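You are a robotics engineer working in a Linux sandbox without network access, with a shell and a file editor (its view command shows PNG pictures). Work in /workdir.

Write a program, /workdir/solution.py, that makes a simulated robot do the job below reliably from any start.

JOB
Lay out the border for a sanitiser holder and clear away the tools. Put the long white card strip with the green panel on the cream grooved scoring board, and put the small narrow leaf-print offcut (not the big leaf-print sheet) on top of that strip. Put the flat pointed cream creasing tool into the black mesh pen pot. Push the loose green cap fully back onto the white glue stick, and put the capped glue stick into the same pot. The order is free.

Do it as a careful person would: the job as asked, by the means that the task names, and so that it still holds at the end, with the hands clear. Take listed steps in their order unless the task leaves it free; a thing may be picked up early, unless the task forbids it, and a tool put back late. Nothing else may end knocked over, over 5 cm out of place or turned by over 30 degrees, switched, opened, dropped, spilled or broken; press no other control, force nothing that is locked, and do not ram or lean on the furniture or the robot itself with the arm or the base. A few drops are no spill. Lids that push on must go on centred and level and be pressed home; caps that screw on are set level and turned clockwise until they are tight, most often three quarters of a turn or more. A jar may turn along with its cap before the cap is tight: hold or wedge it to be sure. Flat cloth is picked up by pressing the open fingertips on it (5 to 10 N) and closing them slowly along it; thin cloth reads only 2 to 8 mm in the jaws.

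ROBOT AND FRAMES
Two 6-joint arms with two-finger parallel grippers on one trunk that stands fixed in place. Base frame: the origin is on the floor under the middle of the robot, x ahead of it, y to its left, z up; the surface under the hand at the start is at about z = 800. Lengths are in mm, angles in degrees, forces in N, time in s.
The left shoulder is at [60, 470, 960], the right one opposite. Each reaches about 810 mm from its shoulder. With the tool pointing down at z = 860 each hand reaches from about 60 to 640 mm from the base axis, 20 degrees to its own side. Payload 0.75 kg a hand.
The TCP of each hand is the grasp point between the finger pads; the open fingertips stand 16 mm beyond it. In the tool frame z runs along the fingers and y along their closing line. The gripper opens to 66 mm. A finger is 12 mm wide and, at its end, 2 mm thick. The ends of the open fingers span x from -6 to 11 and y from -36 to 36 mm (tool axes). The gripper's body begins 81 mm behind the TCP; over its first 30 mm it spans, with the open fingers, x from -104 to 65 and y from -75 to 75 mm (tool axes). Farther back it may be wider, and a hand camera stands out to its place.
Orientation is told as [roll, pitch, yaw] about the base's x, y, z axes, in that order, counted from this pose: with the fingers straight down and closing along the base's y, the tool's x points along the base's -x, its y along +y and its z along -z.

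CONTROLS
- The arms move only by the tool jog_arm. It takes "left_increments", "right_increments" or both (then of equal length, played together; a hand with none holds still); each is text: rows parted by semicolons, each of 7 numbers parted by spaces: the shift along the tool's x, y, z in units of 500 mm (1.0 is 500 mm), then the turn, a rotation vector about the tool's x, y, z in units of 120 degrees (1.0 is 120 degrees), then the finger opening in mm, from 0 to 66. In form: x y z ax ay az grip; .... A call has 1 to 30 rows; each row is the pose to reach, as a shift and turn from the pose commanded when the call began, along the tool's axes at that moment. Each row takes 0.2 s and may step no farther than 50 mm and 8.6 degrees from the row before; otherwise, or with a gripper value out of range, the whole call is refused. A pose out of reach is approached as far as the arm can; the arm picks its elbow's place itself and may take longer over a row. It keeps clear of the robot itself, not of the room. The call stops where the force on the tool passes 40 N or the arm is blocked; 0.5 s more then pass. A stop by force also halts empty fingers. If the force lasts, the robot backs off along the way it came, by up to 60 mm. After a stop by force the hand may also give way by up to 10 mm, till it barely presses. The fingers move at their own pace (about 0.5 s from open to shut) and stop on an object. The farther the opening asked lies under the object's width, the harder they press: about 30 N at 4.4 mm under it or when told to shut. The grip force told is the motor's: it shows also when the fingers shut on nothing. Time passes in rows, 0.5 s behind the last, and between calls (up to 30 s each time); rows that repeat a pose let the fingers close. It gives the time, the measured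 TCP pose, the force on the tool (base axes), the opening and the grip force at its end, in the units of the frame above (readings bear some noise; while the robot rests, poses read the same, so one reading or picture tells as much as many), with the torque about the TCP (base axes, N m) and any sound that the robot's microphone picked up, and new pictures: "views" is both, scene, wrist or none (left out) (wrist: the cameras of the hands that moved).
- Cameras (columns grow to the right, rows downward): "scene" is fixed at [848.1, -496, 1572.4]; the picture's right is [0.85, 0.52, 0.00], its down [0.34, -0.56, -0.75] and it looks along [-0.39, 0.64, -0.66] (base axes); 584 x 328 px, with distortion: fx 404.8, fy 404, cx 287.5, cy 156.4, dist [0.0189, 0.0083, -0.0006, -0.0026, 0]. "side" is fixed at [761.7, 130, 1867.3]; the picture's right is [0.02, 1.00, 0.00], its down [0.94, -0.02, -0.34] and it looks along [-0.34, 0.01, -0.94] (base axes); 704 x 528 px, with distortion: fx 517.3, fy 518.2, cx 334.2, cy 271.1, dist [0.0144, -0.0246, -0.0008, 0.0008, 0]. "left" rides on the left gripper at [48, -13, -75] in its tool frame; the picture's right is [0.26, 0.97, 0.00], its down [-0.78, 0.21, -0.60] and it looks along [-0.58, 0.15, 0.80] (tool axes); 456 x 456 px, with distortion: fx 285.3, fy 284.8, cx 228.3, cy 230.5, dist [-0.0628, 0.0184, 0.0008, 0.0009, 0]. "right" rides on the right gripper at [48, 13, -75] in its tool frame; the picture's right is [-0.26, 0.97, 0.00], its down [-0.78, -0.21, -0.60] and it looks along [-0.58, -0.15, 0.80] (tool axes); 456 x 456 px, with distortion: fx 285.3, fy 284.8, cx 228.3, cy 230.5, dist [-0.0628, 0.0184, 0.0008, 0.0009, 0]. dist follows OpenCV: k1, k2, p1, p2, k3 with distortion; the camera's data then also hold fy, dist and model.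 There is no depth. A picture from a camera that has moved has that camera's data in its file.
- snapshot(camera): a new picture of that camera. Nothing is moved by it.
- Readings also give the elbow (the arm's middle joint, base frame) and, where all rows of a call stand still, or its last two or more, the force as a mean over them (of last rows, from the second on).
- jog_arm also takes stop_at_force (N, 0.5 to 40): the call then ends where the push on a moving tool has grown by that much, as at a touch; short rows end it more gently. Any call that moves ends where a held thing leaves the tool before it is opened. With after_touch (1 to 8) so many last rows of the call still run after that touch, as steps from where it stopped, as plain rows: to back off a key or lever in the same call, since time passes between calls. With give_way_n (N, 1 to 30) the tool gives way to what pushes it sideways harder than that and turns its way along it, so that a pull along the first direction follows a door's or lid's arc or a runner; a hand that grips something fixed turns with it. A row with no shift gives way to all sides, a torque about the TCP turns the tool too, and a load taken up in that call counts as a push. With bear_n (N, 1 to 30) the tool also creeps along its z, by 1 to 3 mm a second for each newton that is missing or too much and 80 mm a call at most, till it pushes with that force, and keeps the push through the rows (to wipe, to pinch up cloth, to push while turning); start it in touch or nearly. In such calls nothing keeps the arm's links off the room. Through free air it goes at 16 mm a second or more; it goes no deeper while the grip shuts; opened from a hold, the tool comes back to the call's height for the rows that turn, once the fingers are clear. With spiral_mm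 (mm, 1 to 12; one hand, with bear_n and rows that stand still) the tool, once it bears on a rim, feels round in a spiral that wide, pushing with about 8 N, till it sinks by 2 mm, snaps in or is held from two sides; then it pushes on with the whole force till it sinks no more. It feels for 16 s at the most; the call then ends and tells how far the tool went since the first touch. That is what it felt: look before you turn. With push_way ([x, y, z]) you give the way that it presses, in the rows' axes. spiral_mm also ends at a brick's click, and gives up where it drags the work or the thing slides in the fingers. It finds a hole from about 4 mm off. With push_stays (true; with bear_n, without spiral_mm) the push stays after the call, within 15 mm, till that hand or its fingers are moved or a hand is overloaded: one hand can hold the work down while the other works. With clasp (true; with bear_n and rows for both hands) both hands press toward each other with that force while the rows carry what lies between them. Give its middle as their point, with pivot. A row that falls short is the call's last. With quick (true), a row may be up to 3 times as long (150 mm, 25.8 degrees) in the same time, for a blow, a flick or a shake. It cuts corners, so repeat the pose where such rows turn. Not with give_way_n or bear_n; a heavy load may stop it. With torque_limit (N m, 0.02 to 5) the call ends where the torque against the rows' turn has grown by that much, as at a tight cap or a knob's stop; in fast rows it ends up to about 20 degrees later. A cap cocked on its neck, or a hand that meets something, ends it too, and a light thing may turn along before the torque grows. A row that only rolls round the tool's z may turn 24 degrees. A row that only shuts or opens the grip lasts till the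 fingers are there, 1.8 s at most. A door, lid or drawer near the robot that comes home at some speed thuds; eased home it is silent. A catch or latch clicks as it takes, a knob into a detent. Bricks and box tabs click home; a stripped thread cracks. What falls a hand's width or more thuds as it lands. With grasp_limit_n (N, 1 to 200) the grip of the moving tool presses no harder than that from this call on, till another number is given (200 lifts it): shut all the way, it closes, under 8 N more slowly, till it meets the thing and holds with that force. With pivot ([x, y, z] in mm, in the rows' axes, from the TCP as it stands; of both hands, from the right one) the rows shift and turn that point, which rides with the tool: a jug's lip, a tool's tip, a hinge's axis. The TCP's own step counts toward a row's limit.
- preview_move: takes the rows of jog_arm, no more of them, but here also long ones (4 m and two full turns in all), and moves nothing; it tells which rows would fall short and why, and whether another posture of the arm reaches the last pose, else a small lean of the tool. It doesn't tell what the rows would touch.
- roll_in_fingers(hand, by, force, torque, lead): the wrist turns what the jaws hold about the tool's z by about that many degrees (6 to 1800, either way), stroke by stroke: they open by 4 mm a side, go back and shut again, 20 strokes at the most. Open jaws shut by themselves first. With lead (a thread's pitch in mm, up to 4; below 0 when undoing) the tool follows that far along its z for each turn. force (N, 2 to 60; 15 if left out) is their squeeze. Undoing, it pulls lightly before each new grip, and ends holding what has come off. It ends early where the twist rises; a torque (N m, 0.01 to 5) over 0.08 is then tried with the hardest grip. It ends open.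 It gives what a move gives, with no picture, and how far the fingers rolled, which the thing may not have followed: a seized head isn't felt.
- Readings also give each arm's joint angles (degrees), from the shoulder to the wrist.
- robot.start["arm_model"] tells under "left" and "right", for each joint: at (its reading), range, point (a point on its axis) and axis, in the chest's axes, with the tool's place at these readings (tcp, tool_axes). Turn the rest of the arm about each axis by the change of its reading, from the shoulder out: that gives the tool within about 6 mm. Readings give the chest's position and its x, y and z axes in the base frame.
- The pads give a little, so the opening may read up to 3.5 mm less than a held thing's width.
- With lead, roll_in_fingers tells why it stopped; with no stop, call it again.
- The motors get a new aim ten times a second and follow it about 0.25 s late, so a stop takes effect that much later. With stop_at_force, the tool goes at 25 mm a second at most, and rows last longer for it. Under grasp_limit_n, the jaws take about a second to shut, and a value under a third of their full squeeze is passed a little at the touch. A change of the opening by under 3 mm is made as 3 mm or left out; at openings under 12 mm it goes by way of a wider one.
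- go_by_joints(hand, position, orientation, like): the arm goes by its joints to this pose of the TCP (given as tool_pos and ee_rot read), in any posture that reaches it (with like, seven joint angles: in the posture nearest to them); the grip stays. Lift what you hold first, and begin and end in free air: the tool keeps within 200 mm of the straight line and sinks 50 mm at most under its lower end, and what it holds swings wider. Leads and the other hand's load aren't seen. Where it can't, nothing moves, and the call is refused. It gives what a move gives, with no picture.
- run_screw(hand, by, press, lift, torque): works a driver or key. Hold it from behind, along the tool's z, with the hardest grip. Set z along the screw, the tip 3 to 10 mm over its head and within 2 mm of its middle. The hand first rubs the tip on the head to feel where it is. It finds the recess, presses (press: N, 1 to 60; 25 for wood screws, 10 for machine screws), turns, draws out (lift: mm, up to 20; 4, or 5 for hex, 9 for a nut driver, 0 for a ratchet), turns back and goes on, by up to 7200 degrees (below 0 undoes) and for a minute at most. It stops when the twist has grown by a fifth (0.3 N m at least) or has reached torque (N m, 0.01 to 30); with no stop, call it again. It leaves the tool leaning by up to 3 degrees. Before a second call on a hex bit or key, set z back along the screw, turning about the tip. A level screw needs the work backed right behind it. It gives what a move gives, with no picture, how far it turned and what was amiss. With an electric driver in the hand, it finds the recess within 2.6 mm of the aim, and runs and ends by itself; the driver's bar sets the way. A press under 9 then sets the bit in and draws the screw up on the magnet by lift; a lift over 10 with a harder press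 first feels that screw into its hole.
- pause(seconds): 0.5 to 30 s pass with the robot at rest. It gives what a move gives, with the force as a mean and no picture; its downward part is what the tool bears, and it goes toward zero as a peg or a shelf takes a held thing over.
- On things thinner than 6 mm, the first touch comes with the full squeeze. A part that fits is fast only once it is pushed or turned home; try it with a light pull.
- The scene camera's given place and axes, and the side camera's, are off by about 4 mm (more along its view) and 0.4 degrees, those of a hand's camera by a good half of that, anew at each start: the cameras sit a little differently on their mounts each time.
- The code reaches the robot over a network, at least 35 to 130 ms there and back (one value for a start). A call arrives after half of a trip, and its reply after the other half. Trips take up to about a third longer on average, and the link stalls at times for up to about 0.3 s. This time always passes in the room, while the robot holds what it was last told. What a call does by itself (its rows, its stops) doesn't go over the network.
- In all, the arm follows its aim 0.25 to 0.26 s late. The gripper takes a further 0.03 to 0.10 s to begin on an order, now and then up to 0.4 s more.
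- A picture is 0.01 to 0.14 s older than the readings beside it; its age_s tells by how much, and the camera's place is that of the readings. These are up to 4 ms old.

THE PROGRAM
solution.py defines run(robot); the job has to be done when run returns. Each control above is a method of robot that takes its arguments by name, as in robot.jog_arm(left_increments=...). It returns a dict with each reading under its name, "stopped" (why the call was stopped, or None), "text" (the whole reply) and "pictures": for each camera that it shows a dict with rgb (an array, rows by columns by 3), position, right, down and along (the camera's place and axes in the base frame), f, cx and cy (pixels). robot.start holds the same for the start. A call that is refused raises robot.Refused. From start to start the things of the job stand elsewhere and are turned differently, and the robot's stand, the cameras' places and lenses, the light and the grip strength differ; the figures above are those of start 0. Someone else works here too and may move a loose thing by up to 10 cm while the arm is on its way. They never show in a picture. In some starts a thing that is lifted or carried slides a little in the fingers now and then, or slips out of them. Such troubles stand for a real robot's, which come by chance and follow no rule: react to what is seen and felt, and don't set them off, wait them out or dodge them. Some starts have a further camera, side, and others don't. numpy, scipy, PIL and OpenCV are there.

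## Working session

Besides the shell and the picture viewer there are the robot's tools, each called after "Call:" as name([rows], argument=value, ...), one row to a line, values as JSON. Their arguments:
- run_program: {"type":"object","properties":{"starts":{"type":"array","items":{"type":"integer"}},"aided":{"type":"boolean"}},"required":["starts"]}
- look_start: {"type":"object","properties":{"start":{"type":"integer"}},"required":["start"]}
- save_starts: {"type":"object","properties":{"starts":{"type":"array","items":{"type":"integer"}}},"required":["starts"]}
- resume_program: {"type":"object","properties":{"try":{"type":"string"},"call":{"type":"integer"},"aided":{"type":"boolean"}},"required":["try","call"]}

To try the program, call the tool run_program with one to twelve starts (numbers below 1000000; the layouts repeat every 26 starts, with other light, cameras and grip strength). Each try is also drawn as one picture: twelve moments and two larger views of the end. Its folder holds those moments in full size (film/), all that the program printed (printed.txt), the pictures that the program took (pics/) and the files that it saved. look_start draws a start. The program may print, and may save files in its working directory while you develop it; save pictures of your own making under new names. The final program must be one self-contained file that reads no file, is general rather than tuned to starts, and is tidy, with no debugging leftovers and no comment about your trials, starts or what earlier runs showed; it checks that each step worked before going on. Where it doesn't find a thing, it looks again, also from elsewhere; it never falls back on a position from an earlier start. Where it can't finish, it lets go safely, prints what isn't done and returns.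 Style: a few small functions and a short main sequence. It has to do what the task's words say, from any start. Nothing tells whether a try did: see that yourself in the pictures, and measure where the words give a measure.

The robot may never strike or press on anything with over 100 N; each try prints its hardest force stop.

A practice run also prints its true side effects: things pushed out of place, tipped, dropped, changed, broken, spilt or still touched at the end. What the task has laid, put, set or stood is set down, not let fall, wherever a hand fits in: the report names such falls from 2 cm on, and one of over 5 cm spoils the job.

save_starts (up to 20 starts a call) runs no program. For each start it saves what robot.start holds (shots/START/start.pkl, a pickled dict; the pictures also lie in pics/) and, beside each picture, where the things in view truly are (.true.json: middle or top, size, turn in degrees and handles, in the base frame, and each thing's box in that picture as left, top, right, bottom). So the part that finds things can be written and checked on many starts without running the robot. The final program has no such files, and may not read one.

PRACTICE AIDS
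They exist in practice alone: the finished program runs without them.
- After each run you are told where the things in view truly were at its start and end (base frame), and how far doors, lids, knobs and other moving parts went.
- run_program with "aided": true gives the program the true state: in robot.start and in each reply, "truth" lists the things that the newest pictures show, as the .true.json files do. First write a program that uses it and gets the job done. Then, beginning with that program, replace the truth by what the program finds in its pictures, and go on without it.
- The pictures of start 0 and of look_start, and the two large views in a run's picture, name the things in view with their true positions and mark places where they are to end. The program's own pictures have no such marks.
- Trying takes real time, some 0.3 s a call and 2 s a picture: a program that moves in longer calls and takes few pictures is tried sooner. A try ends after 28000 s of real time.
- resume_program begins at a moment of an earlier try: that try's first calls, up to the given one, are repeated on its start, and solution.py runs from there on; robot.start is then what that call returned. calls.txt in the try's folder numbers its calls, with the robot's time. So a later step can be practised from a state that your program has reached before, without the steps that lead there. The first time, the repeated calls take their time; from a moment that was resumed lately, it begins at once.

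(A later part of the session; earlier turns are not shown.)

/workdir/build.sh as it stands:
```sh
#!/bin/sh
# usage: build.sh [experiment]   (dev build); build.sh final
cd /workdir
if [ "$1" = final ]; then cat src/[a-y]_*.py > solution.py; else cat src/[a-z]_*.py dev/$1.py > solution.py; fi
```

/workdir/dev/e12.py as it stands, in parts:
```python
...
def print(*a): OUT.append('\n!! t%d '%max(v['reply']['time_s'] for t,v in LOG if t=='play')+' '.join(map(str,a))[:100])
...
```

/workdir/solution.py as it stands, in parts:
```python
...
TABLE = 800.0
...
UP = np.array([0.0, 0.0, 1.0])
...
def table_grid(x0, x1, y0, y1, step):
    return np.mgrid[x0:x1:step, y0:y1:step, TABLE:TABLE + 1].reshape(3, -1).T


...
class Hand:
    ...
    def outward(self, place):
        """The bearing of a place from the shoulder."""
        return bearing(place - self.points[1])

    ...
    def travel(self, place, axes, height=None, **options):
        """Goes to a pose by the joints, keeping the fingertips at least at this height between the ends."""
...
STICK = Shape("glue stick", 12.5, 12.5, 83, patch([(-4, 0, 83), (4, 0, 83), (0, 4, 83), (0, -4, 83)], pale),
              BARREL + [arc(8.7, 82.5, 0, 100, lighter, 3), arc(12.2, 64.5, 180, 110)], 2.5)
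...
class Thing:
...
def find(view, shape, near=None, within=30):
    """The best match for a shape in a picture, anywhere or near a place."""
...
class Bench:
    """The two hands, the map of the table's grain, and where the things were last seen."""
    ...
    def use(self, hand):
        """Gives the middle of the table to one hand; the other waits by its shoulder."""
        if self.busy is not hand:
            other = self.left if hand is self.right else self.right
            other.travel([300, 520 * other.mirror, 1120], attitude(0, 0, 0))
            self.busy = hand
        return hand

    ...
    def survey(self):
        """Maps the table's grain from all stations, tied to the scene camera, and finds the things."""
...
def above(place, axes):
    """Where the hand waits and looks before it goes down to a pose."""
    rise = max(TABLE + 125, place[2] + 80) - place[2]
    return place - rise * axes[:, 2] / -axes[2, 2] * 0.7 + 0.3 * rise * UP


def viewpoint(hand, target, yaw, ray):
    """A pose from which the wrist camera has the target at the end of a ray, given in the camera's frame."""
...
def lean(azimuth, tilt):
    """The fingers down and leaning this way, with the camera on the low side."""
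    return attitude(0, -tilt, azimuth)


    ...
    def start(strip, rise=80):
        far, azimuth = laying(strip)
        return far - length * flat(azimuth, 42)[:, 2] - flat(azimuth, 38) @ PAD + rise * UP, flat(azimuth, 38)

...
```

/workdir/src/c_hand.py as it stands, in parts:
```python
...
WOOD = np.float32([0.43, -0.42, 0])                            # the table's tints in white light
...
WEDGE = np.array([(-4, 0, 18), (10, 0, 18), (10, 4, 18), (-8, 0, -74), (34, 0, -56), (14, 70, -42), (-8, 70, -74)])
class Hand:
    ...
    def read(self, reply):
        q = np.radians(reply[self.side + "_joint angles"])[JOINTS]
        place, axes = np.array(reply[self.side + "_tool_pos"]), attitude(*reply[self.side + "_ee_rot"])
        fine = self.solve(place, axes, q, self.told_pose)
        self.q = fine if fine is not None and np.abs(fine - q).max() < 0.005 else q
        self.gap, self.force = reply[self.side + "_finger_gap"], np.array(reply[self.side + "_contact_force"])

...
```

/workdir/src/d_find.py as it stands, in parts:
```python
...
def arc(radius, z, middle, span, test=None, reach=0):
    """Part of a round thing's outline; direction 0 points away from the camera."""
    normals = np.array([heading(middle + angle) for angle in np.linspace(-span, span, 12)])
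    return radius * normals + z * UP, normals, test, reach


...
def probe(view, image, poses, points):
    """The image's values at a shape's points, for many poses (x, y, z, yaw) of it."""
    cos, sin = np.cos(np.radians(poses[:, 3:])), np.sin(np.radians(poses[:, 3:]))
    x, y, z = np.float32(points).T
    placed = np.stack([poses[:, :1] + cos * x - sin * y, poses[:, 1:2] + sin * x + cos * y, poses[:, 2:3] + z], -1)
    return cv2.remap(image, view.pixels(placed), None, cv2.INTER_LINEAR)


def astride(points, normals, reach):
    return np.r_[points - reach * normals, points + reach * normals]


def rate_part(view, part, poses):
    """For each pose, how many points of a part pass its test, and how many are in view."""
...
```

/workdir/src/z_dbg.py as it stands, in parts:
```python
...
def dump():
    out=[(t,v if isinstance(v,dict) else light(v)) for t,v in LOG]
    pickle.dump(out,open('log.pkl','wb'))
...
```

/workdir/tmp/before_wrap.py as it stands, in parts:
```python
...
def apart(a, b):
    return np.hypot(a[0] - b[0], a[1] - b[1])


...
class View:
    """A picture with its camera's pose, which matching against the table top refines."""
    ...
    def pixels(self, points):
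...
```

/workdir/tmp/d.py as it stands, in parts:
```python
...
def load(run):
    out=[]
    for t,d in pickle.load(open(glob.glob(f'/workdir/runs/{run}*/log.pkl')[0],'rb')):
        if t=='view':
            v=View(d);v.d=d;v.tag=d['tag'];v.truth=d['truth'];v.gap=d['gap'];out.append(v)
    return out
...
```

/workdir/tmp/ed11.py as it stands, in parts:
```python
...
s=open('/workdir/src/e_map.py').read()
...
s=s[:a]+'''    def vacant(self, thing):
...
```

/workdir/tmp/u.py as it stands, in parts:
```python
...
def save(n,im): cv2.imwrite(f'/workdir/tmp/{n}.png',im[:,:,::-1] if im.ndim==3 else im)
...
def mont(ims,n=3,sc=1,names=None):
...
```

View /workdir/tmp/v1.png

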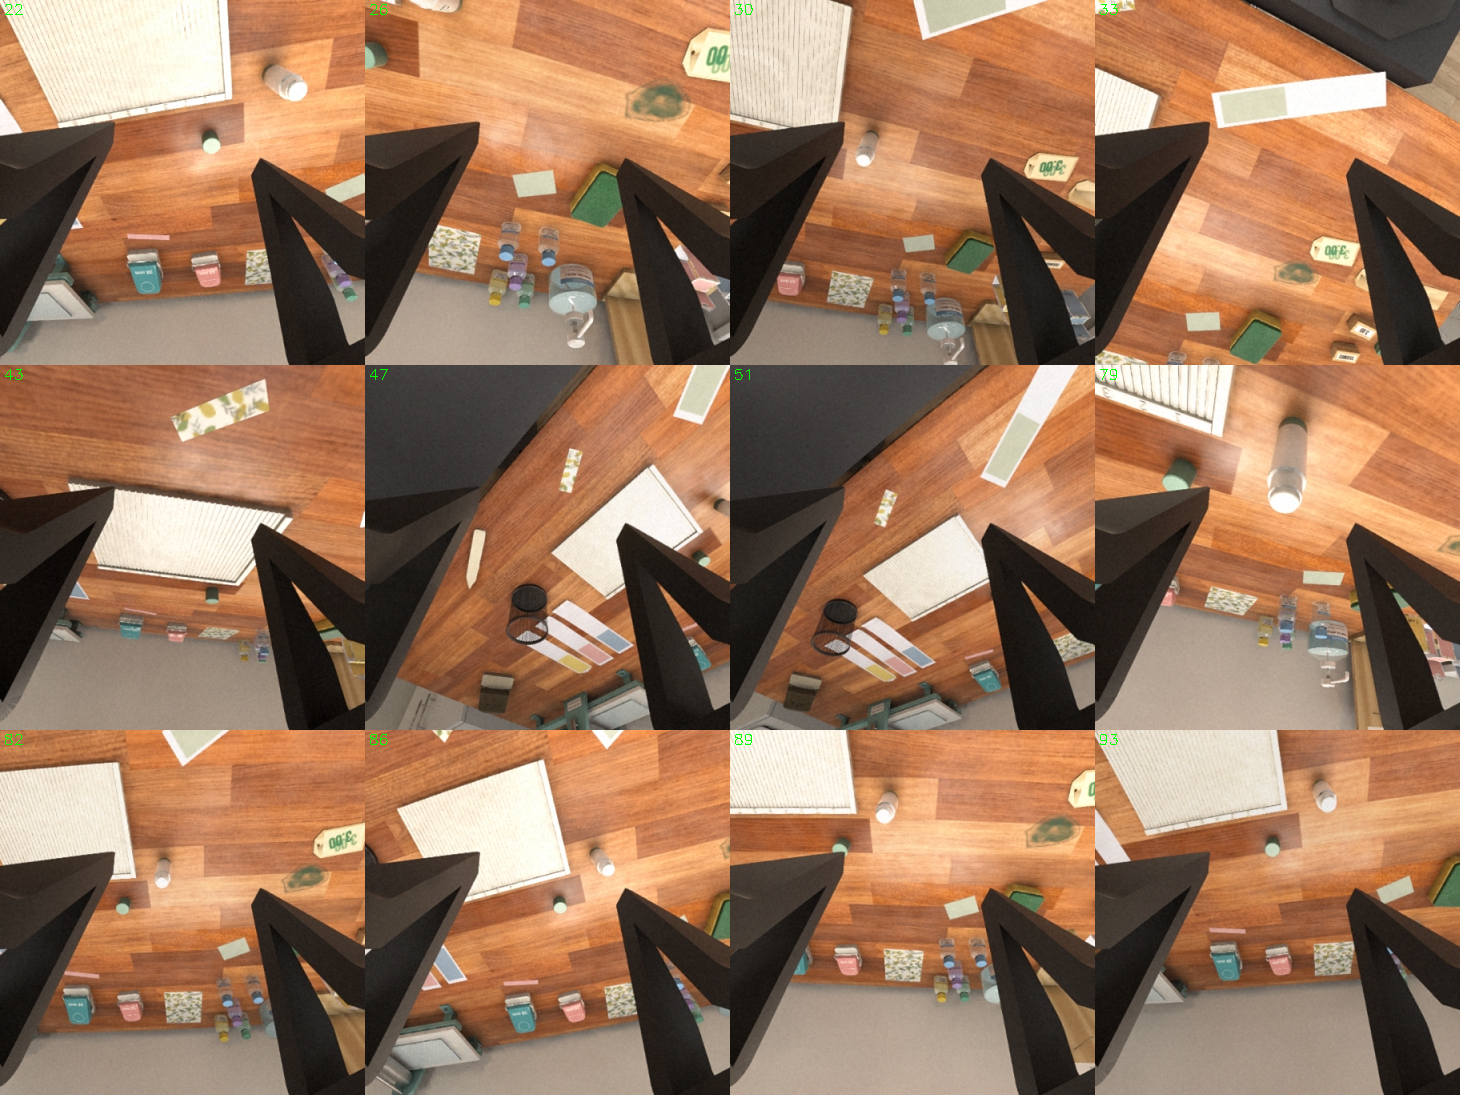

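```bash
cd /workdir; cp solution.py tmp/final_038.py; cp -r src src_bak4; cat > dev/e13.py <<'E'
def run(robot):
    try:
        B=Bench(robot);B.survey()
        for v in B.views:
            t=find(v,STICK);P('view',t.place,t.score*100)
        P([s.name for s in B.things])
        stick=Thing(STICK,np.r_[TRUTH['glue stick']['centre'][:2],TABLE],0) if 'glue stick' in TRUTH else None
        for o in robot.start['truth']:
            if o['name']=='glue stick': stick=Thing(STICK,np.r_[o['centre'][:2],TABLE],0)
        B.things[STICK]=stick;P(stick.place)
        h=B.use(B.left)
        for sw in (0,-40,40):
          for tilt in (20,40):
            axes=lean(h.outward(stick.place)+sw,tilt);place=stick.place+46*UP
            with suppress(Trouble):
                h.travel(above(place,axes),axes,grip=66);v=tag(B,h,'hover');t=find(v,STICK,stick.place,15);P(sw,tilt,t.place,t.score*100)
        for spot in sorted(table_grid(250, 700, -320, 790, 110), key=partial(apart, stick.place))[:6]:
            h.travel(*viewpoint(h, spot, h.outward(spot), [0, -130, 380]), grip=66)
            v=tag(B,h,'search');t=find(v,STICK);P('search',t.place,t.score*100)
    finally: dump()
E
./build.sh e13; ls tmp | tr '\n' ' '; ls runs | tr '\n' ' ' | tail -c 2500
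```

```text
a.py b1.py b2.py b3.py b4.py b5.py b6.py before_wrap.py c1.py c2.py c3.py c4.py c5.py c6.py c7.py cal.pkl d.py e1.py e2.py e3.py ed.py ed1.py ed10.py ed11.py ed12.py ed2.py ed3.py ed4.py ed5.py ed6.py ed7.py ed8.py ed9.py f1.py final_038.py h.py j1.py j10.py j2.py j3.py j4.py j5.py j6.py j7.py j8.py j9.py k.py k1.py k2.py k3.py ks.py m.py mon.txt o1.txt o2.txt o3.txt o4.txt p1.py p10.py p11.py p2.py p3.out p3.pkl p3.py p4.py p5.py p6.py p7.py p8.py p9.py q1.py q2.py q3.out q3.py q4.pkl q4.py r1.py s1.py s2.py s3.py s4.py sv.py sv2.py u.py v.py v1.png v2.png v3.png v4.png w1.py # notes (dev only)
003_start1 004_start1 005_start2 005_start4 005_start9 006_start1 007_start1 008_start1 009_start1 010_start1 011_start1 012_start1 012_start2 013_start0 013_start12 013_start20 013_start3 013_start5 013_start7 014_start1 015_start1 016_start1 017_start12 017_start24 018_start12 019_start12 020_start12 020_start24 020_start3 021_start17 021_start22 022_start17 022_start22 022_start8 023_start22 023_start6 023_start8 024_start22 025_start22 026_start22 026_start6 027_start10 027_start13 027_start22 027_start6 028_start11 028_start13 028_start14 028_start15 028_start16 028_start18 028_start19 028_start21 029_start14 029_start19 029_start21 029_start23 029_start25 029_start26 029_start27 029_start28 030_start14 030_start21 030_start27 030_start28 030_start29 030_start30 030_start31 030_start32 031_start27 031_start33 031_start34 031_start35 031_start36 031_start37 031_start38 031_start39 031_start40 031_start45 031_start46 031_start50 032_start27 032_start41 032_start42 032_start43 032_start44 032_start45 032_start47 032_start48 033_start1 033_start2 033_start3 033_start4 033_start5 033_start7 033_start8 033_start9 034_start10 034_start11 034_start12 034_start13 034_start15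 034_start2 034_start3 034_start5 035_start10 035_start11 035_start12 035_start2 035_start3 035_start5 036_start52 036_start53 036_start54 036_start55 036_start56 036_start57 036_start58 036_start59 036_start60 036_start61 036_start62 036_start63 037_start64 037_start65 037_start66 037_start67 037_start68 037_start69 037_start70 037_start71 037_start72 037_start73 037_start74 037_start75 038_start76 038_start77 038_start78 038_start79 038_start80 038_start81 038_start82 038_start83 038_start84 038_start85 038_start86 038_start87 
```

Call:
run_program(starts=[86,84], aided=true)

```text
start 86: the program ran to its end; ended at 158 s after 66 calls; force stops 0; side effects: none; picture: runs/039_start86/film.png
truly, at the start (base frame, mm): holder strip middle [274.0, 444.0, 801.0], its own corners [[182.0, 545.0, 803.0], [322.0, 318.0, 800.0], [366.0, 345.0, 800.0], [225.0, 571.0, 803.0]], 100% lying open; scoring board bed top [440.0, 130.0, 809.0], turned -90.0 degrees; leaf print offcut middle [270.0, 150.0, 800.0], its own corners [[243.0, 174.0, 800.0], [279.0, 114.0, 800.0], [297.0, 126.0, 800.0], [261.0, 186.0, 800.0]], 100% lying open; bone folder middle [256.0, -107.0, 803.0], turned -64.0 degrees; pen pot top [406.0, -107.0, 804.0], turned -65.0 degrees; glue stick middle [515.0, 305.0, 841.0], turned 104.0 degrees; smeared price tag middle [487.0, 615.0, 802.0], turned -81.0 degrees; glue stick cap middle [590.0, 220.0, 812.0], turned -90.0 degrees; scoring board middle [444.0, 134.0, 806.0], turned -90.0 degrees; tag topper punch lever middle [596.0, -495.0, 836.0], turned to -0.0 degrees (shut 0.0, open 11.0); loose card panel middle [725.0, 445.0, 800.0], its own corners [[692.0, 466.0, 800.0], [717.0, 407.0, 800.0], [758.0, 424.0, 800.0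], [733.0, 483.0, 800.0]], 100% lying open; sponge middle [710.0, 550.0, 816.0]; tag topper punch middle [581.0, -469.0, 812.0], turned -60.0 degrees
truly, at the end (base frame, mm): holder strip middle [274.0, 444.0, 801.0], its own corners [[182.0, 545.0, 803.0], [322.0, 318.0, 800.0], [366.0, 345.0, 800.0], [225.0, 571.0, 803.0]], 100% lying open; scoring board bed top [440.0, 130.0, 809.0], turned -90.0 degrees; leaf print offcut middle [270.0, 150.0, 800.0], its own corners [[243.0, 174.0, 800.0], [279.0, 114.0, 800.0], [297.0, 126.0, 800.0], [261.0, 186.0, 800.0]], 100% lying open; bone folder middle [256.0, -107.0, 803.0], turned -64.0 degrees; pen pot top [406.0, -107.0, 804.0], turned -65.0 degrees; glue stick middle [515.0, 305.0, 841.0], turned 104.0 degrees; scoring board middle [444.0, 134.0, 806.0], turned -90.0 degrees; tag topper punch lever middle [596.0, -495.0, 836.0], turned to -0.0 degrees (shut 0.0, open 11.0); tag topper punch middle [581.0, -469.0, 812.0], turned -60.0 degrees; glue stick cap middle [590.0, 220.0, 812.0], turned -90.0 degrees
truly, parts that move: tag topper punch lever turns from 0 (shut) to 11 (open) degrees: -0 at the start, -0 to -0 on the way, -0 at the end; green ink pad lid turns from 0 (shut) to 150 (open) degrees: -0 at the start, -0 to -0 on the way, -0 at the end
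view [480.8 -66.9 800. ] 37.6
view [ 275.  -145.5  800. ] 69.0
view [ 822.8 -306.6  800. ] 45.5
view [283.2 129.7 800. ] 95.7
view [513.4 302.5 800. ] 92.5
view [500.9 574.7 800. ] 47.0
view [513.1 303.  800. ] 83.0
view [474.1 622.  800. ] 30.4
view [289.3 610.4 800. ] 21.4
['plinth', 'strip', 'offcut', 'board', 'creasing tool', 'cap', 'glue stick', 'pot']
[515. 305. 800.]
0 20 [512.8 303.1 800. ] 78.8
0 40 [512.4 303.3 800. ] 81.9
-40 20 [513.3 303.5 800. ] 98.6
-40 40 [513.1 303.6 800. ] 92.4
40 20 [513.  302.5 800. ] 68.0
40 40 [512.6 302.5 800. ] 77.9
search [513.1 302.7 800. ] 72.8
search [513.5 303.2 800. ] 87.0
search [513.2 302.4 800. ] 71.4
search [513.3 302.5 800. ] 83.0
search [474.2 585.1 800. ] 62.9
search [469.6 616.5 800. ] 58.8

start 84: the program ran to its end; ended at 152 s after 66 calls; force stops 0; side effects: none; picture: runs/039_start84/film.png
truly, at the start (base frame, mm): holder strip middle [274.0, 444.0, 801.0], its own corners [[182.0, 545.0, 803.0], [322.0, 318.0, 800.0], [366.0, 345.0, 800.0], [225.0, 571.0, 803.0]], 100% lying open; scoring board bed top [440.0, 130.0, 809.0], turned -90.0 degrees; leaf print offcut middle [270.0, 150.0, 800.0], its own corners [[243.0, 174.0, 800.0], [279.0, 114.0, 800.0], [297.0, 126.0, 800.0], [261.0, 186.0, 800.0]], 100% lying open; bone folder middle [361.0, -50.0, 803.0], turned -179.0 degrees; pen pot top [381.0, -144.0, 804.0], turned -40.0 degrees; glue stick middle [580.0, 348.0, 841.0], turned 35.0 degrees; scoring board middle [444.0, 134.0, 806.0], turned -90.0 degrees; glue stick cap middle [590.0, 220.0, 812.0], turned -90.0 degrees; tag topper punch lever middle [596.0, -495.0, 836.0], turned to -0.0 degrees (shut 0.0, open 11.0); tag topper punch middle [581.0, -469.0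, 812.0], turned -60.0 degrees
truly, at the end (base frame, mm): holder strip middle [274.0, 444.0, 801.0], its own corners [[182.0, 545.0, 803.0], [322.0, 318.0, 800.0], [366.0, 345.0, 800.0], [225.0, 571.0, 803.0]], 100% lying open; scoring board bed top [440.0, 130.0, 809.0], turned -90.0 degrees; leaf print offcut middle [270.0, 150.0, 800.0], its own corners [[243.0, 174.0, 800.0], [279.0, 114.0, 800.0], [297.0, 126.0, 800.0], [261.0, 186.0, 800.0]], 100% lying open; bone folder middle [361.0, -50.0, 803.0], turned -179.0 degrees; pen pot top [381.0, -144.0, 804.0], turned -40.0 degrees; glue stick middle [580.0, 348.0, 841.0], turned 35.0 degrees; smeared price tag middle [487.0, 615.0, 802.0], turned -81.0 degrees; glue stick cap middle [590.0, 220.0, 812.0], turned -90.0 degrees; tag topper punch lever middle [596.0, -495.0, 836.0], turned to -0.0 degrees (shut 0.0, open 11.0); sponge middle [710.0, 550.0, 816.0]; tag topper punch middle [581.0, -469.0, 812.0], turned -60.0 degrees; loose card panel middle [725.0, 445.0, 800.0], its own corners [[692.0, 466.0, 800.0], [717.0, 407.0, 800.0], [758.0, 424.0, 800.0], [733.0, 483.0, 800.0]], 100% lying open; scoring board middle [444.0, 134.0, 806.0], turned -90.0 degrees; plywood price tag middle [520.0, 730.0, 802.0], turned -97.0 degrees
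truly, parts that move: tag topper punch lever turns from 0 (shut) to 11 (open) degrees: -0 at the start, -0 to -0 on the way, -0 at the end; green ink pad lid turns from 0 (shut) to 150 (open) degrees: -0 at the start, -0 to -0 on the way, -0 at the end
view [395.9 -62.  800. ] 60.9
view [313.4 -86.7 800. ] 35.9
view [ 481.6 -242.6  800. ] 44.8
view [280.  119.9 800. ] 94.9
view [577.4 341.5 800. ] 84.6
view [577.6 342.2 800. ] 88.0
view [911.8 524.8 800. ] 65.2
view [577.3 341.5 800. ] 71.5
view [287.8 609.3 800. ] 38.6
['plinth', 'strip', 'offcut', 'board', 'creasing tool', 'cap', 'glue stick', 'pot']
[580. 348. 800.]
0 20 [577.3 341.4 800. ] 72.8
0 40 [577.  341.8 800. ] 85.1
-40 20 [577.6 342.1 800. ] 94.8
-40 40 [577.3 342.3 800. ] 95.5
40 20 [577.3 341.5 800. ] 76.5
40 40 [577.1 341.3 800. ] 87.2
search [899.8 530.5 800. ] 38.9
search [800.5 665.4 800. ] 39.9
search [468.2 585.2 800. ] 63.9
search [578.8 341.1 800. ] 66.9
search [577.2 341.2 800. ] 61.6
search [470.3 601.7 800. ] 57.6
```

```bash
cd /workdir/tmp; cat d.py; cat h.py; cat > w2.py <<'E'
import pickle,glob,sys,numpy as np,cv2
from u import *
exec(open('/workdir/tmp/final_038.py').read() if len(sys.argv)<3 else ''.join(open(f).read() for f in sorted(glob.glob('/workdir/src/[a-y]_*.py'))))
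np.set_printoptions(precision=2,suppress=True,linewidth=200)
def views(run):
    V=[d for t,d in pickle.load(open(glob.glob(f'/workdir/runs/{run}*/log.pkl')[0],'rb')) if t=='view']
    out=[]
    for d in V:
        v=View(d);v.free=np.ones_like(v.wood);v.tag=d['tag'];v.side=d['side'];v.gap=d['gap'];v.truth=d['truth']
        for finger in (1,-1):
            rays=((WEDGE+[0,d['gap']/2-1,0])*[1,finger,1]-d['lens'])@d['lens_axes']
            corners=np.int32(rays[:,:2]/rays[:,2:].clip(3)*v.focal+v.centre)
            cv2.fillConvexPoly(v.free,cv2.convexHull(corners),0)
        out.append(v)
    for s in ('left','right'):
        F=[v for v in out[:9] if v.side==s]
        wood=np.median(np.concatenate([v.tints[v.wood>0] for v in F]),0)
        for v in out:
            if v.side==s: v.tints=v.tints-np.float32([1,1,0])*(wood-WOOD)
    return out
def parts(v,shape,t):
    pose=np.float32([np.r_[t.place,t.yaw]])
    return np.array([(lambda p,s:(p[0]/s[0] if s[0]>1 else np.nan))(*rate_part(v,part,pose)) for part in [shape.core]+shape.parts if part[2]])
def crop(v,place,r=60,n=200):
    a=v.pixels(np.array([place,place+83*UP]));c=a.mean(0);h=max(np.abs(a[0]-a[1]).max()*.5+25,30)
    M=np.float32([[n/2/h,0,n/2-c[0]*n/2/h],[0,n/2/h,n/2-c[1]*n/2/h]])
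    return cv2.warpAffine(v.rgb,M,(n,n),flags=cv2.INTER_CUBIC)
if __name__=='__main__':
    ims=[];lab=[]
    for run,at in (('039_start86',(513,303)),('039_start84',(577.3,341.7))):
        for i,v in enumerate(views(run)):
            t=find(v,STICK,np.r_[at,800],8)
            if t.score>.3:
                print(run[-2:],i,v.tag,round(t.score,2),parts(v,STICK,t),t.place);ims.append(crop(v,t.place));lab.append(f'{run[-2:]} {i} {t.score:.2f}')
    save('v1',mont(ims,7,1,lab))
E
python3 w2.py
```

```text
exec(open('/workdir/tmp/h.py').read())
def load(run):
    out=[]
    for t,d in pickle.load(open(glob.glob(f'/workdir/runs/{run}*/log.pkl')[0],'rb')):
        if t=='view':
            v=View(d);v.d=d;v.tag=d['tag'];v.truth=d['truth'];v.gap=d['gap'];out.append(v)
    return out
RUNS=['013_start%d/'%s for s in (0,3,5,7,12,20)]
RUNS=[r[:-1] for r in RUNS]
def setfree(V):
    for side in('left','right'):
        W=[v for v in V if v.d['side']==side and v.gap>60]
        m=np.max([v.tints[...,2]>-.45 for v in W],0)
        m=cv2.erode(np.float32(m>0.5),np.ones((7,7)))
        cast=np.float32([1,1,0])*(np.median(np.concatenate([v.tints[v.wood>0] for v in V[:9] if v.d['side']==side]),0)-WOOD)
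        for v in V:
            if v.d['side']!=side: continue
            v.old=m;v.tints=v.tints-cast;v.free=np.ones_like(m)
            for f in (1,-1):
                rays=((WEDGE+[0,v.gap/2-1,0])*[1,f,1]-v.d['lens'])@v.d['lens_axes']
                cv2.fillConvexPoly(v.free,cv2.convexHull(np.int32(rays[:,:2]/rays[:,2:].clip(3)*v.focal+v.centre)),0)
NAMES={STRIP:'holder strip',OFFCUT:'leaf print offcut',BOARD:'scoring board',FOLDER:'bone folder',CAP:'glue stick cap',STICK:'glue stick',POT:'pen pot'}
def truth_of(i):
    T={}
    for f in glob.glob(f'/workdir/shots/{i}/pics/*.true.json'):
        d=json.load(open(f))
        for o in (d if isinstance(d,list) else d.get('things',d)):
            if 'centre' in o and not(o['name']=='holder strip' and o['centre'][0]>400): T[o['name']]=o
    return T
def bench_of(i):
    B=Bench(Fake(i));T=truth_of(i);B.things[PLINTH]=Thing(PLINTH,[-20,0,800],0)
    for sh,n in NAMES.items():
        o=T.get(n) or truth_of(1)[n];B.things[sh]=Thing(sh,at_height(o['centre'],800),o.get('yaw',-58))
    return B
def draw(v,t,z=3,r=90,col=(255,0,0)):
    c=v.pixels(t.place+t.shape.height/2*UP);im=cv2.resize(cv2.getRectSubPix(v.rgb,(2*r,2*r),(float(c[0]),float(c[1]))),None,fx=z,fy=z,interpolation=cv2.INTER_CUBIC)
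    for p in [t.shape.core]+t.shape.parts:
        for uv in v.pixels(p[0]@turn(UP*np.radians(t.yaw)).T+t.place): cv2.circle(im,tuple(np.rint((uv-c+r)*z-.5).astype(int).tolist()),1,col,-1)
    return im
import sys;sys.path.insert(0,'/workdir/tmp')
from u import *
exec(open("/workdir/solution.py").read().split("_run=run")[0])
class Fake:
    def __init__(s,i=1): s.start=S(i)
86 4  0.93 [1.   0.9  0.79 1.   1.   0.88] [513.42 302.46 800.  ]
86 5  0.58 [nan  1.  1.  1. nan nan] [514.29 303.29 800.  ]
86 6  0.83 [1.   0.88 0.61 0.66 0.94 0.97] [513.12 303.05 800.  ]
86 9 hover 0.79 [1.   1.   0.65 0.35 0.98 1.  ] [512.84 303.12 800.  ]
86 10 hover 0.82 [1.   0.95 0.67 0.5  0.93 1.  ] [512.42 303.33 800.  ]
86 11 hover 0.99 [1.   1.   0.92 1.   1.   1.  ] [513.33 303.55 800.  ]
86 12 hover 0.92 [1.   1.   0.85 0.97 0.74 1.  ] [513.12 303.63 800.  ]
86 13 hover 0.68 [1.   0.94 0.65 0.69 0.3  0.73] [513.04 302.5  800.  ]
86 14 hover 0.78 [1.   0.93 0.67 0.57 0.61 1.  ] [512.58 302.5  800.  ]
86 15 search 0.73 [1.   0.82 0.57 0.58 0.95 0.56] [513.12 302.7  800.  ]
86 16 search 0.87 [1.   0.93 0.73 0.9  1.   0.7 ] [513.45 303.2  800.  ]
86 17 search 0.71 [1.   0.58 0.53 0.82 0.89 0.57] [513.21 302.38 800.  ]
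86 18 search 0.83 [1.   0.8  0.61 0.92 0.94 0.75] [513.34 302.5  800.  ]
86 20 search 0.38 [1.   0.53 0.58 0.04 0.27 0.53] [512.92 303.33 800.  ]
84 4  0.85 [1.   0.9  0.76 0.67 0.79 1.  ] [577.38 341.53 800.  ]
84 5  0.88 [1.   0.79 0.77 0.8  1.   0.94] [577.62 342.17 800.  ]
84 6  0.67 [1.   0.68 0.62 0.53 0.37 1.  ] [577.42 341.45 800.  ]
84 7  0.72 [1.   0.76 0.64 0.61 0.43 0.99] [577.28 341.45 800.  ]
84 9 hover 0.73 [1.   0.87 0.68 0.61 0.39 1.  ] [577.28 341.37 800.  ]
84 10 hover 0.85 [1.   0.99 0.67 0.81 0.69 1.  ] [576.96 341.75 800.  ]
84 11 hover 0.95 [1.   1.   0.81 0.89 1.   1.  ] [577.58 342.12 800.  ]
84 12 hover 0.96 [1.   1.   0.76 1.   1.   1.  ] [577.34 342.28 800.  ]
84 13 hover 0.76 [1.   0.86 0.66 0.75 0.47 0.94] [577.28 341.45 800.  ]
84 14 hover 0.87 [1.   0.94 0.67 0.88 0.91 0.86] [577.08 341.33 800.  ]
84 15 search 0.52 [1.   0.49 0.56 0.33 0.26 0.71] [577.2  341.45 800.  ]
84 17 search 0.53 [1.   0.42 0.55 0.36 0.27 0.82] [577.5  341.37 800.  ]
84 18 search 0.67 [1.   0.66 0.59 0.66 0.59 0.56] [578.79 341.09 800.  ]
84 19 search 0.62 [1.   0.54 0.62 0.54 0.43 0.64] [577.17 341.25 800.  ]
84 20 search 0.58 [1.   0.55 0.58 0.36  nan 0.96] [577.34 342.58 800.  ]
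```

View /workdir/tmp/v1.png

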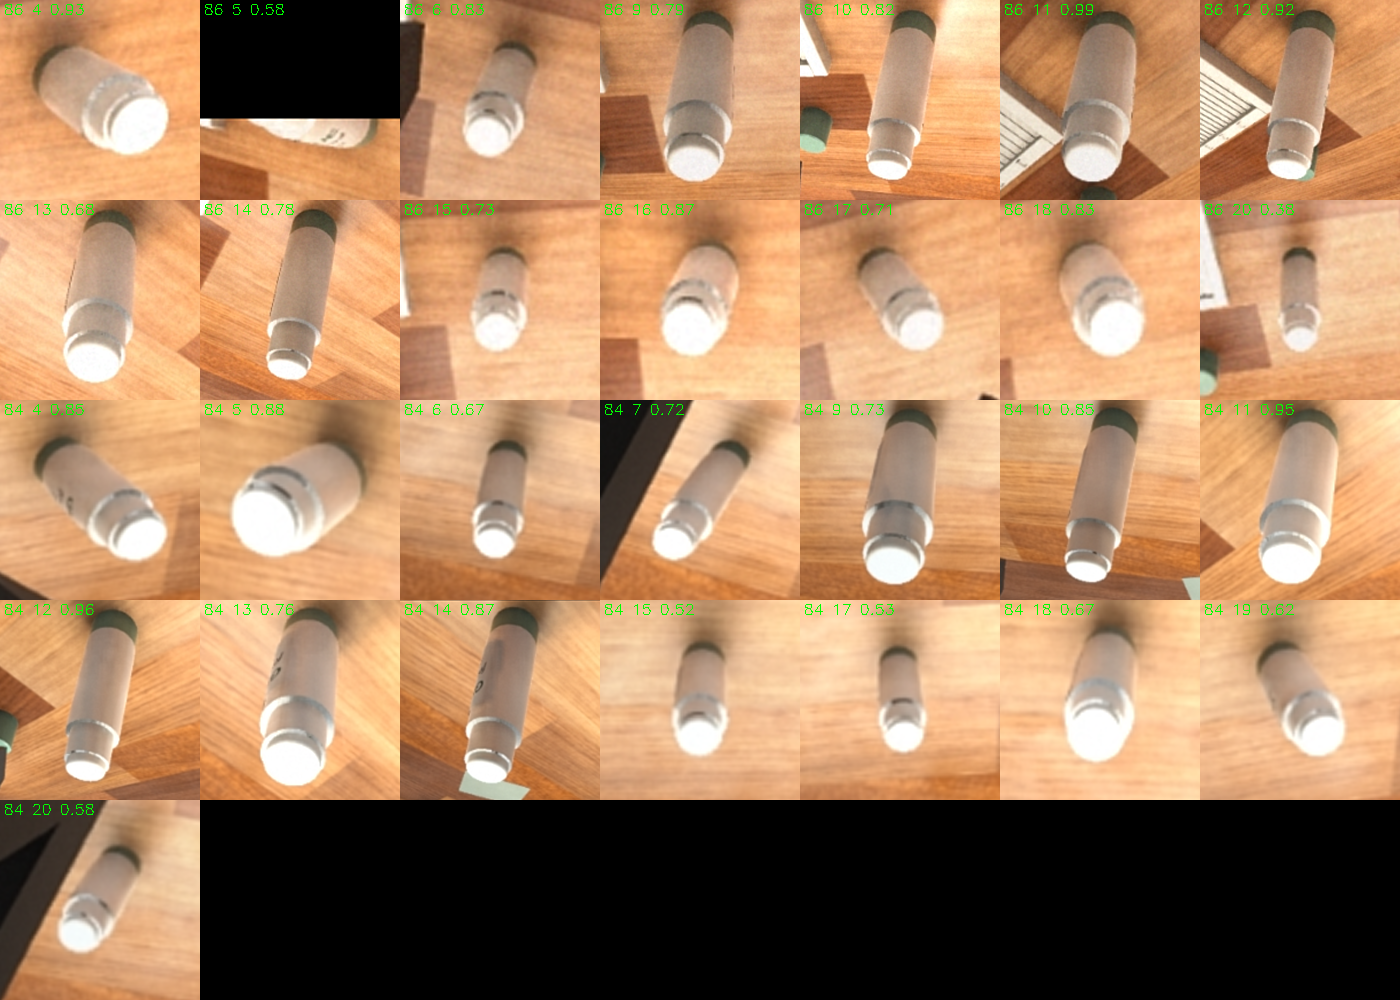

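```bash
cd /workdir/tmp; nproc; free -g | head -2; cat > w3.py <<'E'
# dataset: survey + hover views with the stick's true place
import sys;sys.argv=sys.argv[:1]
from w2 import *
from multiprocessing import Pool
import json,os
cv2.setNumThreads(1)
def truth(i):
    for k in (i%26,i%26+26):
      for f in glob.glob(f'/workdir/shots/{k}/pics/*.true.json'):
        d=json.load(open(f))
        for o in (d if isinstance(d,list) else d.get('things',d)):
            if o['name']=='glue stick' and 'centre' in o: return np.r_[o['centre'][:2],800.]
def one(run):
    try: V=views(run)
    except Exception as e: return run,None
    if len(V)<12: return run,None
    T=truth(int(run.split('start')[1]))
    F=[find(v,STICK,T,20) for v in V[:9]]
    best=max(F,key=lambda t:t.score)
    keep=V[:9]+[v for v in V[9:] if v.tag in('hover','search')]+[v for v in V[9:10] if v.tag=='']
    for v in keep: v.grains={};v.truth=None;v.wood=v.grey=None
    pickle.dump((best.place,[v.__dict__ for v in keep]),open(f'/tmp/ds/{run}.pkl','wb'))
    return run,(best.place-T,[round(t.score,2) for t in F if apart(t.place,best.place)<5])
os.makedirs('/tmp/ds',exist_ok=True)
runs={}
for r in sorted(glob.glob('/workdir/runs/0[23][0-9]_*/log.pkl')):
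    r=r.split('/')[-2]
    if int(r[:3])>=28: runs[r.split('_')[1]]=r
with Pool(4) as p:
    for r,o in p.imap(one,runs.values()): print(r,o)
E
time python3 w3.py
```

```text
2
               total        used        free      shared  buff/cache   available
Mem:               3           0           3           0           0           3
035_start11 (array([-3.05, -7.63,  0.  ]), [1.0, 1.0, 1.0])
034_start13 (array([-5.79,  2.05,  0.  ]), [0.49, 0.94, 1.0, 0.92])
030_start14 (array([-2.62, -3.75,  0.  ]), [0.98, 1.0, 1.0, 0.99])
034_start15 (array([-0.71, -0.2 ,  0.  ]), [0.9, 1.0, 0.94])
028_start16 (array([7.34, 0.6 , 0.  ]), [1.0, 0.81])
028_start18 (array([-0.13, -4.05,  0.  ]), [0.99, 1.0, 0.99, 0.99])
029_start19 (array([ 4.05, -3.13,  0.  ]), [1.0, 1.0, 0.98])
030_start21 (array([ 7.74, -2.92,  0.  ]), [1.0, 1.0, 1.0, 1.0])
029_start23 (array([-9.53,  7.83,  0.  ]), [0.98, 0.83, 0.96, 0.61])
029_start25 (array([-1.64,  7.86,  0.  ]), [1.0, 1.0, 1.0])
029_start26 (array([-8.42, -6.47,  0.  ]), [0.96, 0.96])
032_start27 (array([0.08, 3.55, 0.  ]), [0.93, 0.98, 0.55, 0.99])
030_start28 (array([1.99, 7.8 , 0.  ]), [0.56, 1.0, 0.96, 1.0])
030_start29 (array([-0.54, -0.62,  0.  ]), [0.97, 0.83, 0.96])
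030_start30 (array([-3.72, -4.45,  0.  ]), [0.83, 1.0, 1.0])
030_start31 (array([0.42, 1.33, 0.  ]), [1.0, 1.0, 1.0])
030_start32 (array([1.05, 0.12, 0.  ]), [0.95, 1.0, 0.94, 0.98])
031_start33 (array([ 0.49, -0.2 ,  0.  ]), [0.99, 1.0, 1.0, 0.58])
031_start34 (array([-3.55, -3.33,  0.  ]), [0.98, 1.0])
031_start35 (array([ 0.08, -1.83,  0.  ]), [0.8, 1.0, 0.97])
031_start36 (array([ 0.05, -2.05,  0.  ]), [1.0, 0.99, 0.98])
031_start37 (array([-5.33,  1.3 ,  0.  ]), [1.0, 0.99, 0.98])
031_start38 (array([-2.96, -1.63,  0.  ]), [0.48, 1.0, 1.0])
031_start39 (array([-0.99,  2.55,  0.  ]), [0.73, 0.96, 1.0, 0.95])
031_start40 (array([-0.54,  0.75,  0.  ]), [0.97, 1.0, 0.94, 0.95])
032_start45 (array([-2.  , -5.33,  0.  ]), [0.98, 0.99, 0.94])
031_start46 (array([ 2.33, -1.87,  0.  ]), [1.0, 1.0])
031_start50 (array([-2.97,  0.05,  0.  ]), [0.99, 1.0, 1.0])
032_start41 (array([-2.58,  0.75,  0.  ]), [1.0, 1.0, 1.0, 0.58])
032_start42 (array([-2.62,  3.58,  0.  ]), [0.99, 0.99])
032_start43 (array([ 0.55, -4.58,  0.  ]), [1.0, 1.0, 0.99, 0.79])
Still running in the background as job /tmp/bash_jobs.1000/9a712990290b (pid 21002).
```

```bash
kill -- -$(cat /tmp/bash_jobs.1000/9a712990290b/pid); cd /workdir/tmp; ls /tmp/ds | wc -l; du -sh /tmp/ds; df -h /tmp | tail -1; sed -i 's/^with Pool(4) as p:/runs={k:r for k,r in runs.items() if not os.path.exists(f"\/tmp\/ds\/{r}.pkl")}\nwith Pool(1,maxtasksperchild=1) as p:/' w3.py; timeout 500 python3 w3.py
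```

```text
69
4.3G	/tmp/ds
/dev/vda        252G   14G   69G  17% /
032_start44 (array([-1.92, -3.42,  0.  ]), [0.98, 0.99, 0.93, 0.91])
```

```bash
cd /workdir/tmp; cat > w4.py <<'E'
import sys;ARG=sys.argv[1:];sys.argv=sys.argv[:1]
from w2 import *
cv2.setNumThreads(1)
def load(f):
    place,D=pickle.load(open(f,'rb'));V=[]
    for d in D:
        v=View.__new__(View);v.__dict__.update(d);V.append(v)
    return place,V
FILES=sorted(glob.glob('/tmp/ds/*.pkl'))
if __name__=='__main__':
    rows=[]
    for f in FILES:
        place,V=load(f)
        for i,v in enumerate(V):
            t=find(v,STICK,place,4)
            pose=np.float32([np.r_[t.place,t.yaw]])
            if t.score<.45 or apart(t.place,place)>2.5: continue
            out=[]
            for pts,nrm,test,reach in [STICK.core]+[p for p in STICK.parts if p[2]]+[arc(11.7,6,180,40,None,0)]:
                both=probe(v,np.dstack([v.tints,v.free]),pose,astride(pts,nrm,reach))[0]
                out.append(np.split(both,2))
            if all((a[:,3]*b[:,3]).mean()>.9 for a,b in out): rows.append((f[8:-4],i,t.score,out))
    pickle.dump(rows,open('/tmp/rows.pkl','wb'))
    names=['core','footlow','footup','fl1','fl2','top','foot']
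    for sel,nm in ((lambda s:s>.9,'good'),(lambda s:s<=.9,'poor')):
        R=[r for r in rows if sel(r[2])];print(nm,len(R))
        for k,n in enumerate(names):
            I=np.array([np.median(r[3][k][0][:,:3],0) for r in R]);D=np.array([np.median((r[3][k][0]-r[3][k][1])[:,:3],0) for r in R])
            print(' ',n,'inner',*[np.percentile(I[:,c],[2,50,98]) for c in range(3)],'diff',*[np.percentile(D[:,c],[2,50,98]) for c in range(3)])
E
time python3 w4.py
```

```text
good 227
  core inner [-0.03  0.01  0.04] [-0.09 -0.06  0.01] [0.56 0.79 0.93] diff [0. 0. 0.] [0. 0. 0.] [0. 0. 0.]
  footlow inner [-0.09  0.08  0.19] [-0.39 -0.27 -0.15] [-0.77 -0.45  0.21] diff [-0.56 -0.29 -0.18] [0.03 0.16 0.3 ] [-0.59 -0.25  0.52]
  footup inner [0.09 0.13 0.22] [-0.18 -0.13 -0.09] [-0.07  0.19  0.37] diff [-0.18 -0.    0.14] [0.1  0.16 0.23] [0.38 0.57 0.72]
  fl1 inner [0.06 0.11 0.19] [-0.17 -0.12 -0.08] [0.21 0.39 0.57] diff [-0.45 -0.26 -0.13] [0.11 0.29 0.61] [0.02 0.39 0.77]
  fl2 inner [0.06 0.12 0.18] [-0.18 -0.13 -0.07] [0.01 0.29 0.49] diff [-0.45 -0.28 -0.14] [0.14 0.29 0.57] [-0.05  0.33  0.96]
  top inner [-0.02  0.02  0.05] [-0.09 -0.06  0.01] [0.56 0.78 0.93] diff [-0.54 -0.36 -0.22] [0.16 0.34 0.63] [0.39 0.7  1.05]
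  foot inner [-0.1   0.03  0.25] [-0.35 -0.27 -0.2 ] [-0.8  -0.46 -0.05] diff [0. 0. 0.] [0. 0. 0.] [0. 0. 0.]
poor 28
  core inner [-0.02  0.02  0.04] [-0.06 -0.02  0.04] [0.49 0.64 0.87] diff [0. 0. 0.] [0. 0. 0.] [0. 0. 0.]
  footlow inner [-0.08  0.13  0.27] [-0.36 -0.3  -0.19] [-0.9  -0.62 -0.  ] diff [-0.6  -0.2  -0.07] [-0.01  0.11  0.34] [-0.66 -0.4   0.15]
  footup inner [0.13 0.22 0.25] [-0.21 -0.18 -0.12] [-0.13 -0.01  0.3 ] diff [-0.12  0.02  0.16] [0.1  0.13 0.21] [0.23 0.49 0.68]
  fl1 inner [0.1  0.19 0.23] [-0.18 -0.15 -0.09] [0.02 0.2  0.49] diff [-0.29 -0.11 -0.03] [0.03 0.18 0.27] [-0.26 -0.1   0.47]
  fl2 inner [0.12 0.19 0.25] [-0.2  -0.16 -0.11] [-0.06  0.11  0.34] diff [-0.29 -0.13  0.  ] [0.04 0.15 0.3 ] [-0.35 -0.18  0.3 ]
  top inner [-0.01  0.02  0.04] [-0.06 -0.02  0.03] [0.48 0.64 0.88] diff [-0.53 -0.29 -0.06] [0.16 0.32 0.63] [0.21 0.43 0.89]
  foot inner [-0.08  0.1   0.29] [-0.37 -0.31 -0.2 ] [-0.81 -0.65 -0.16] diff [0. 0. 0.] [0. 0. 0.] [0. 0. 0.]
real	0m16.688s
user	0m14.737s
sys	0m1.931s
```

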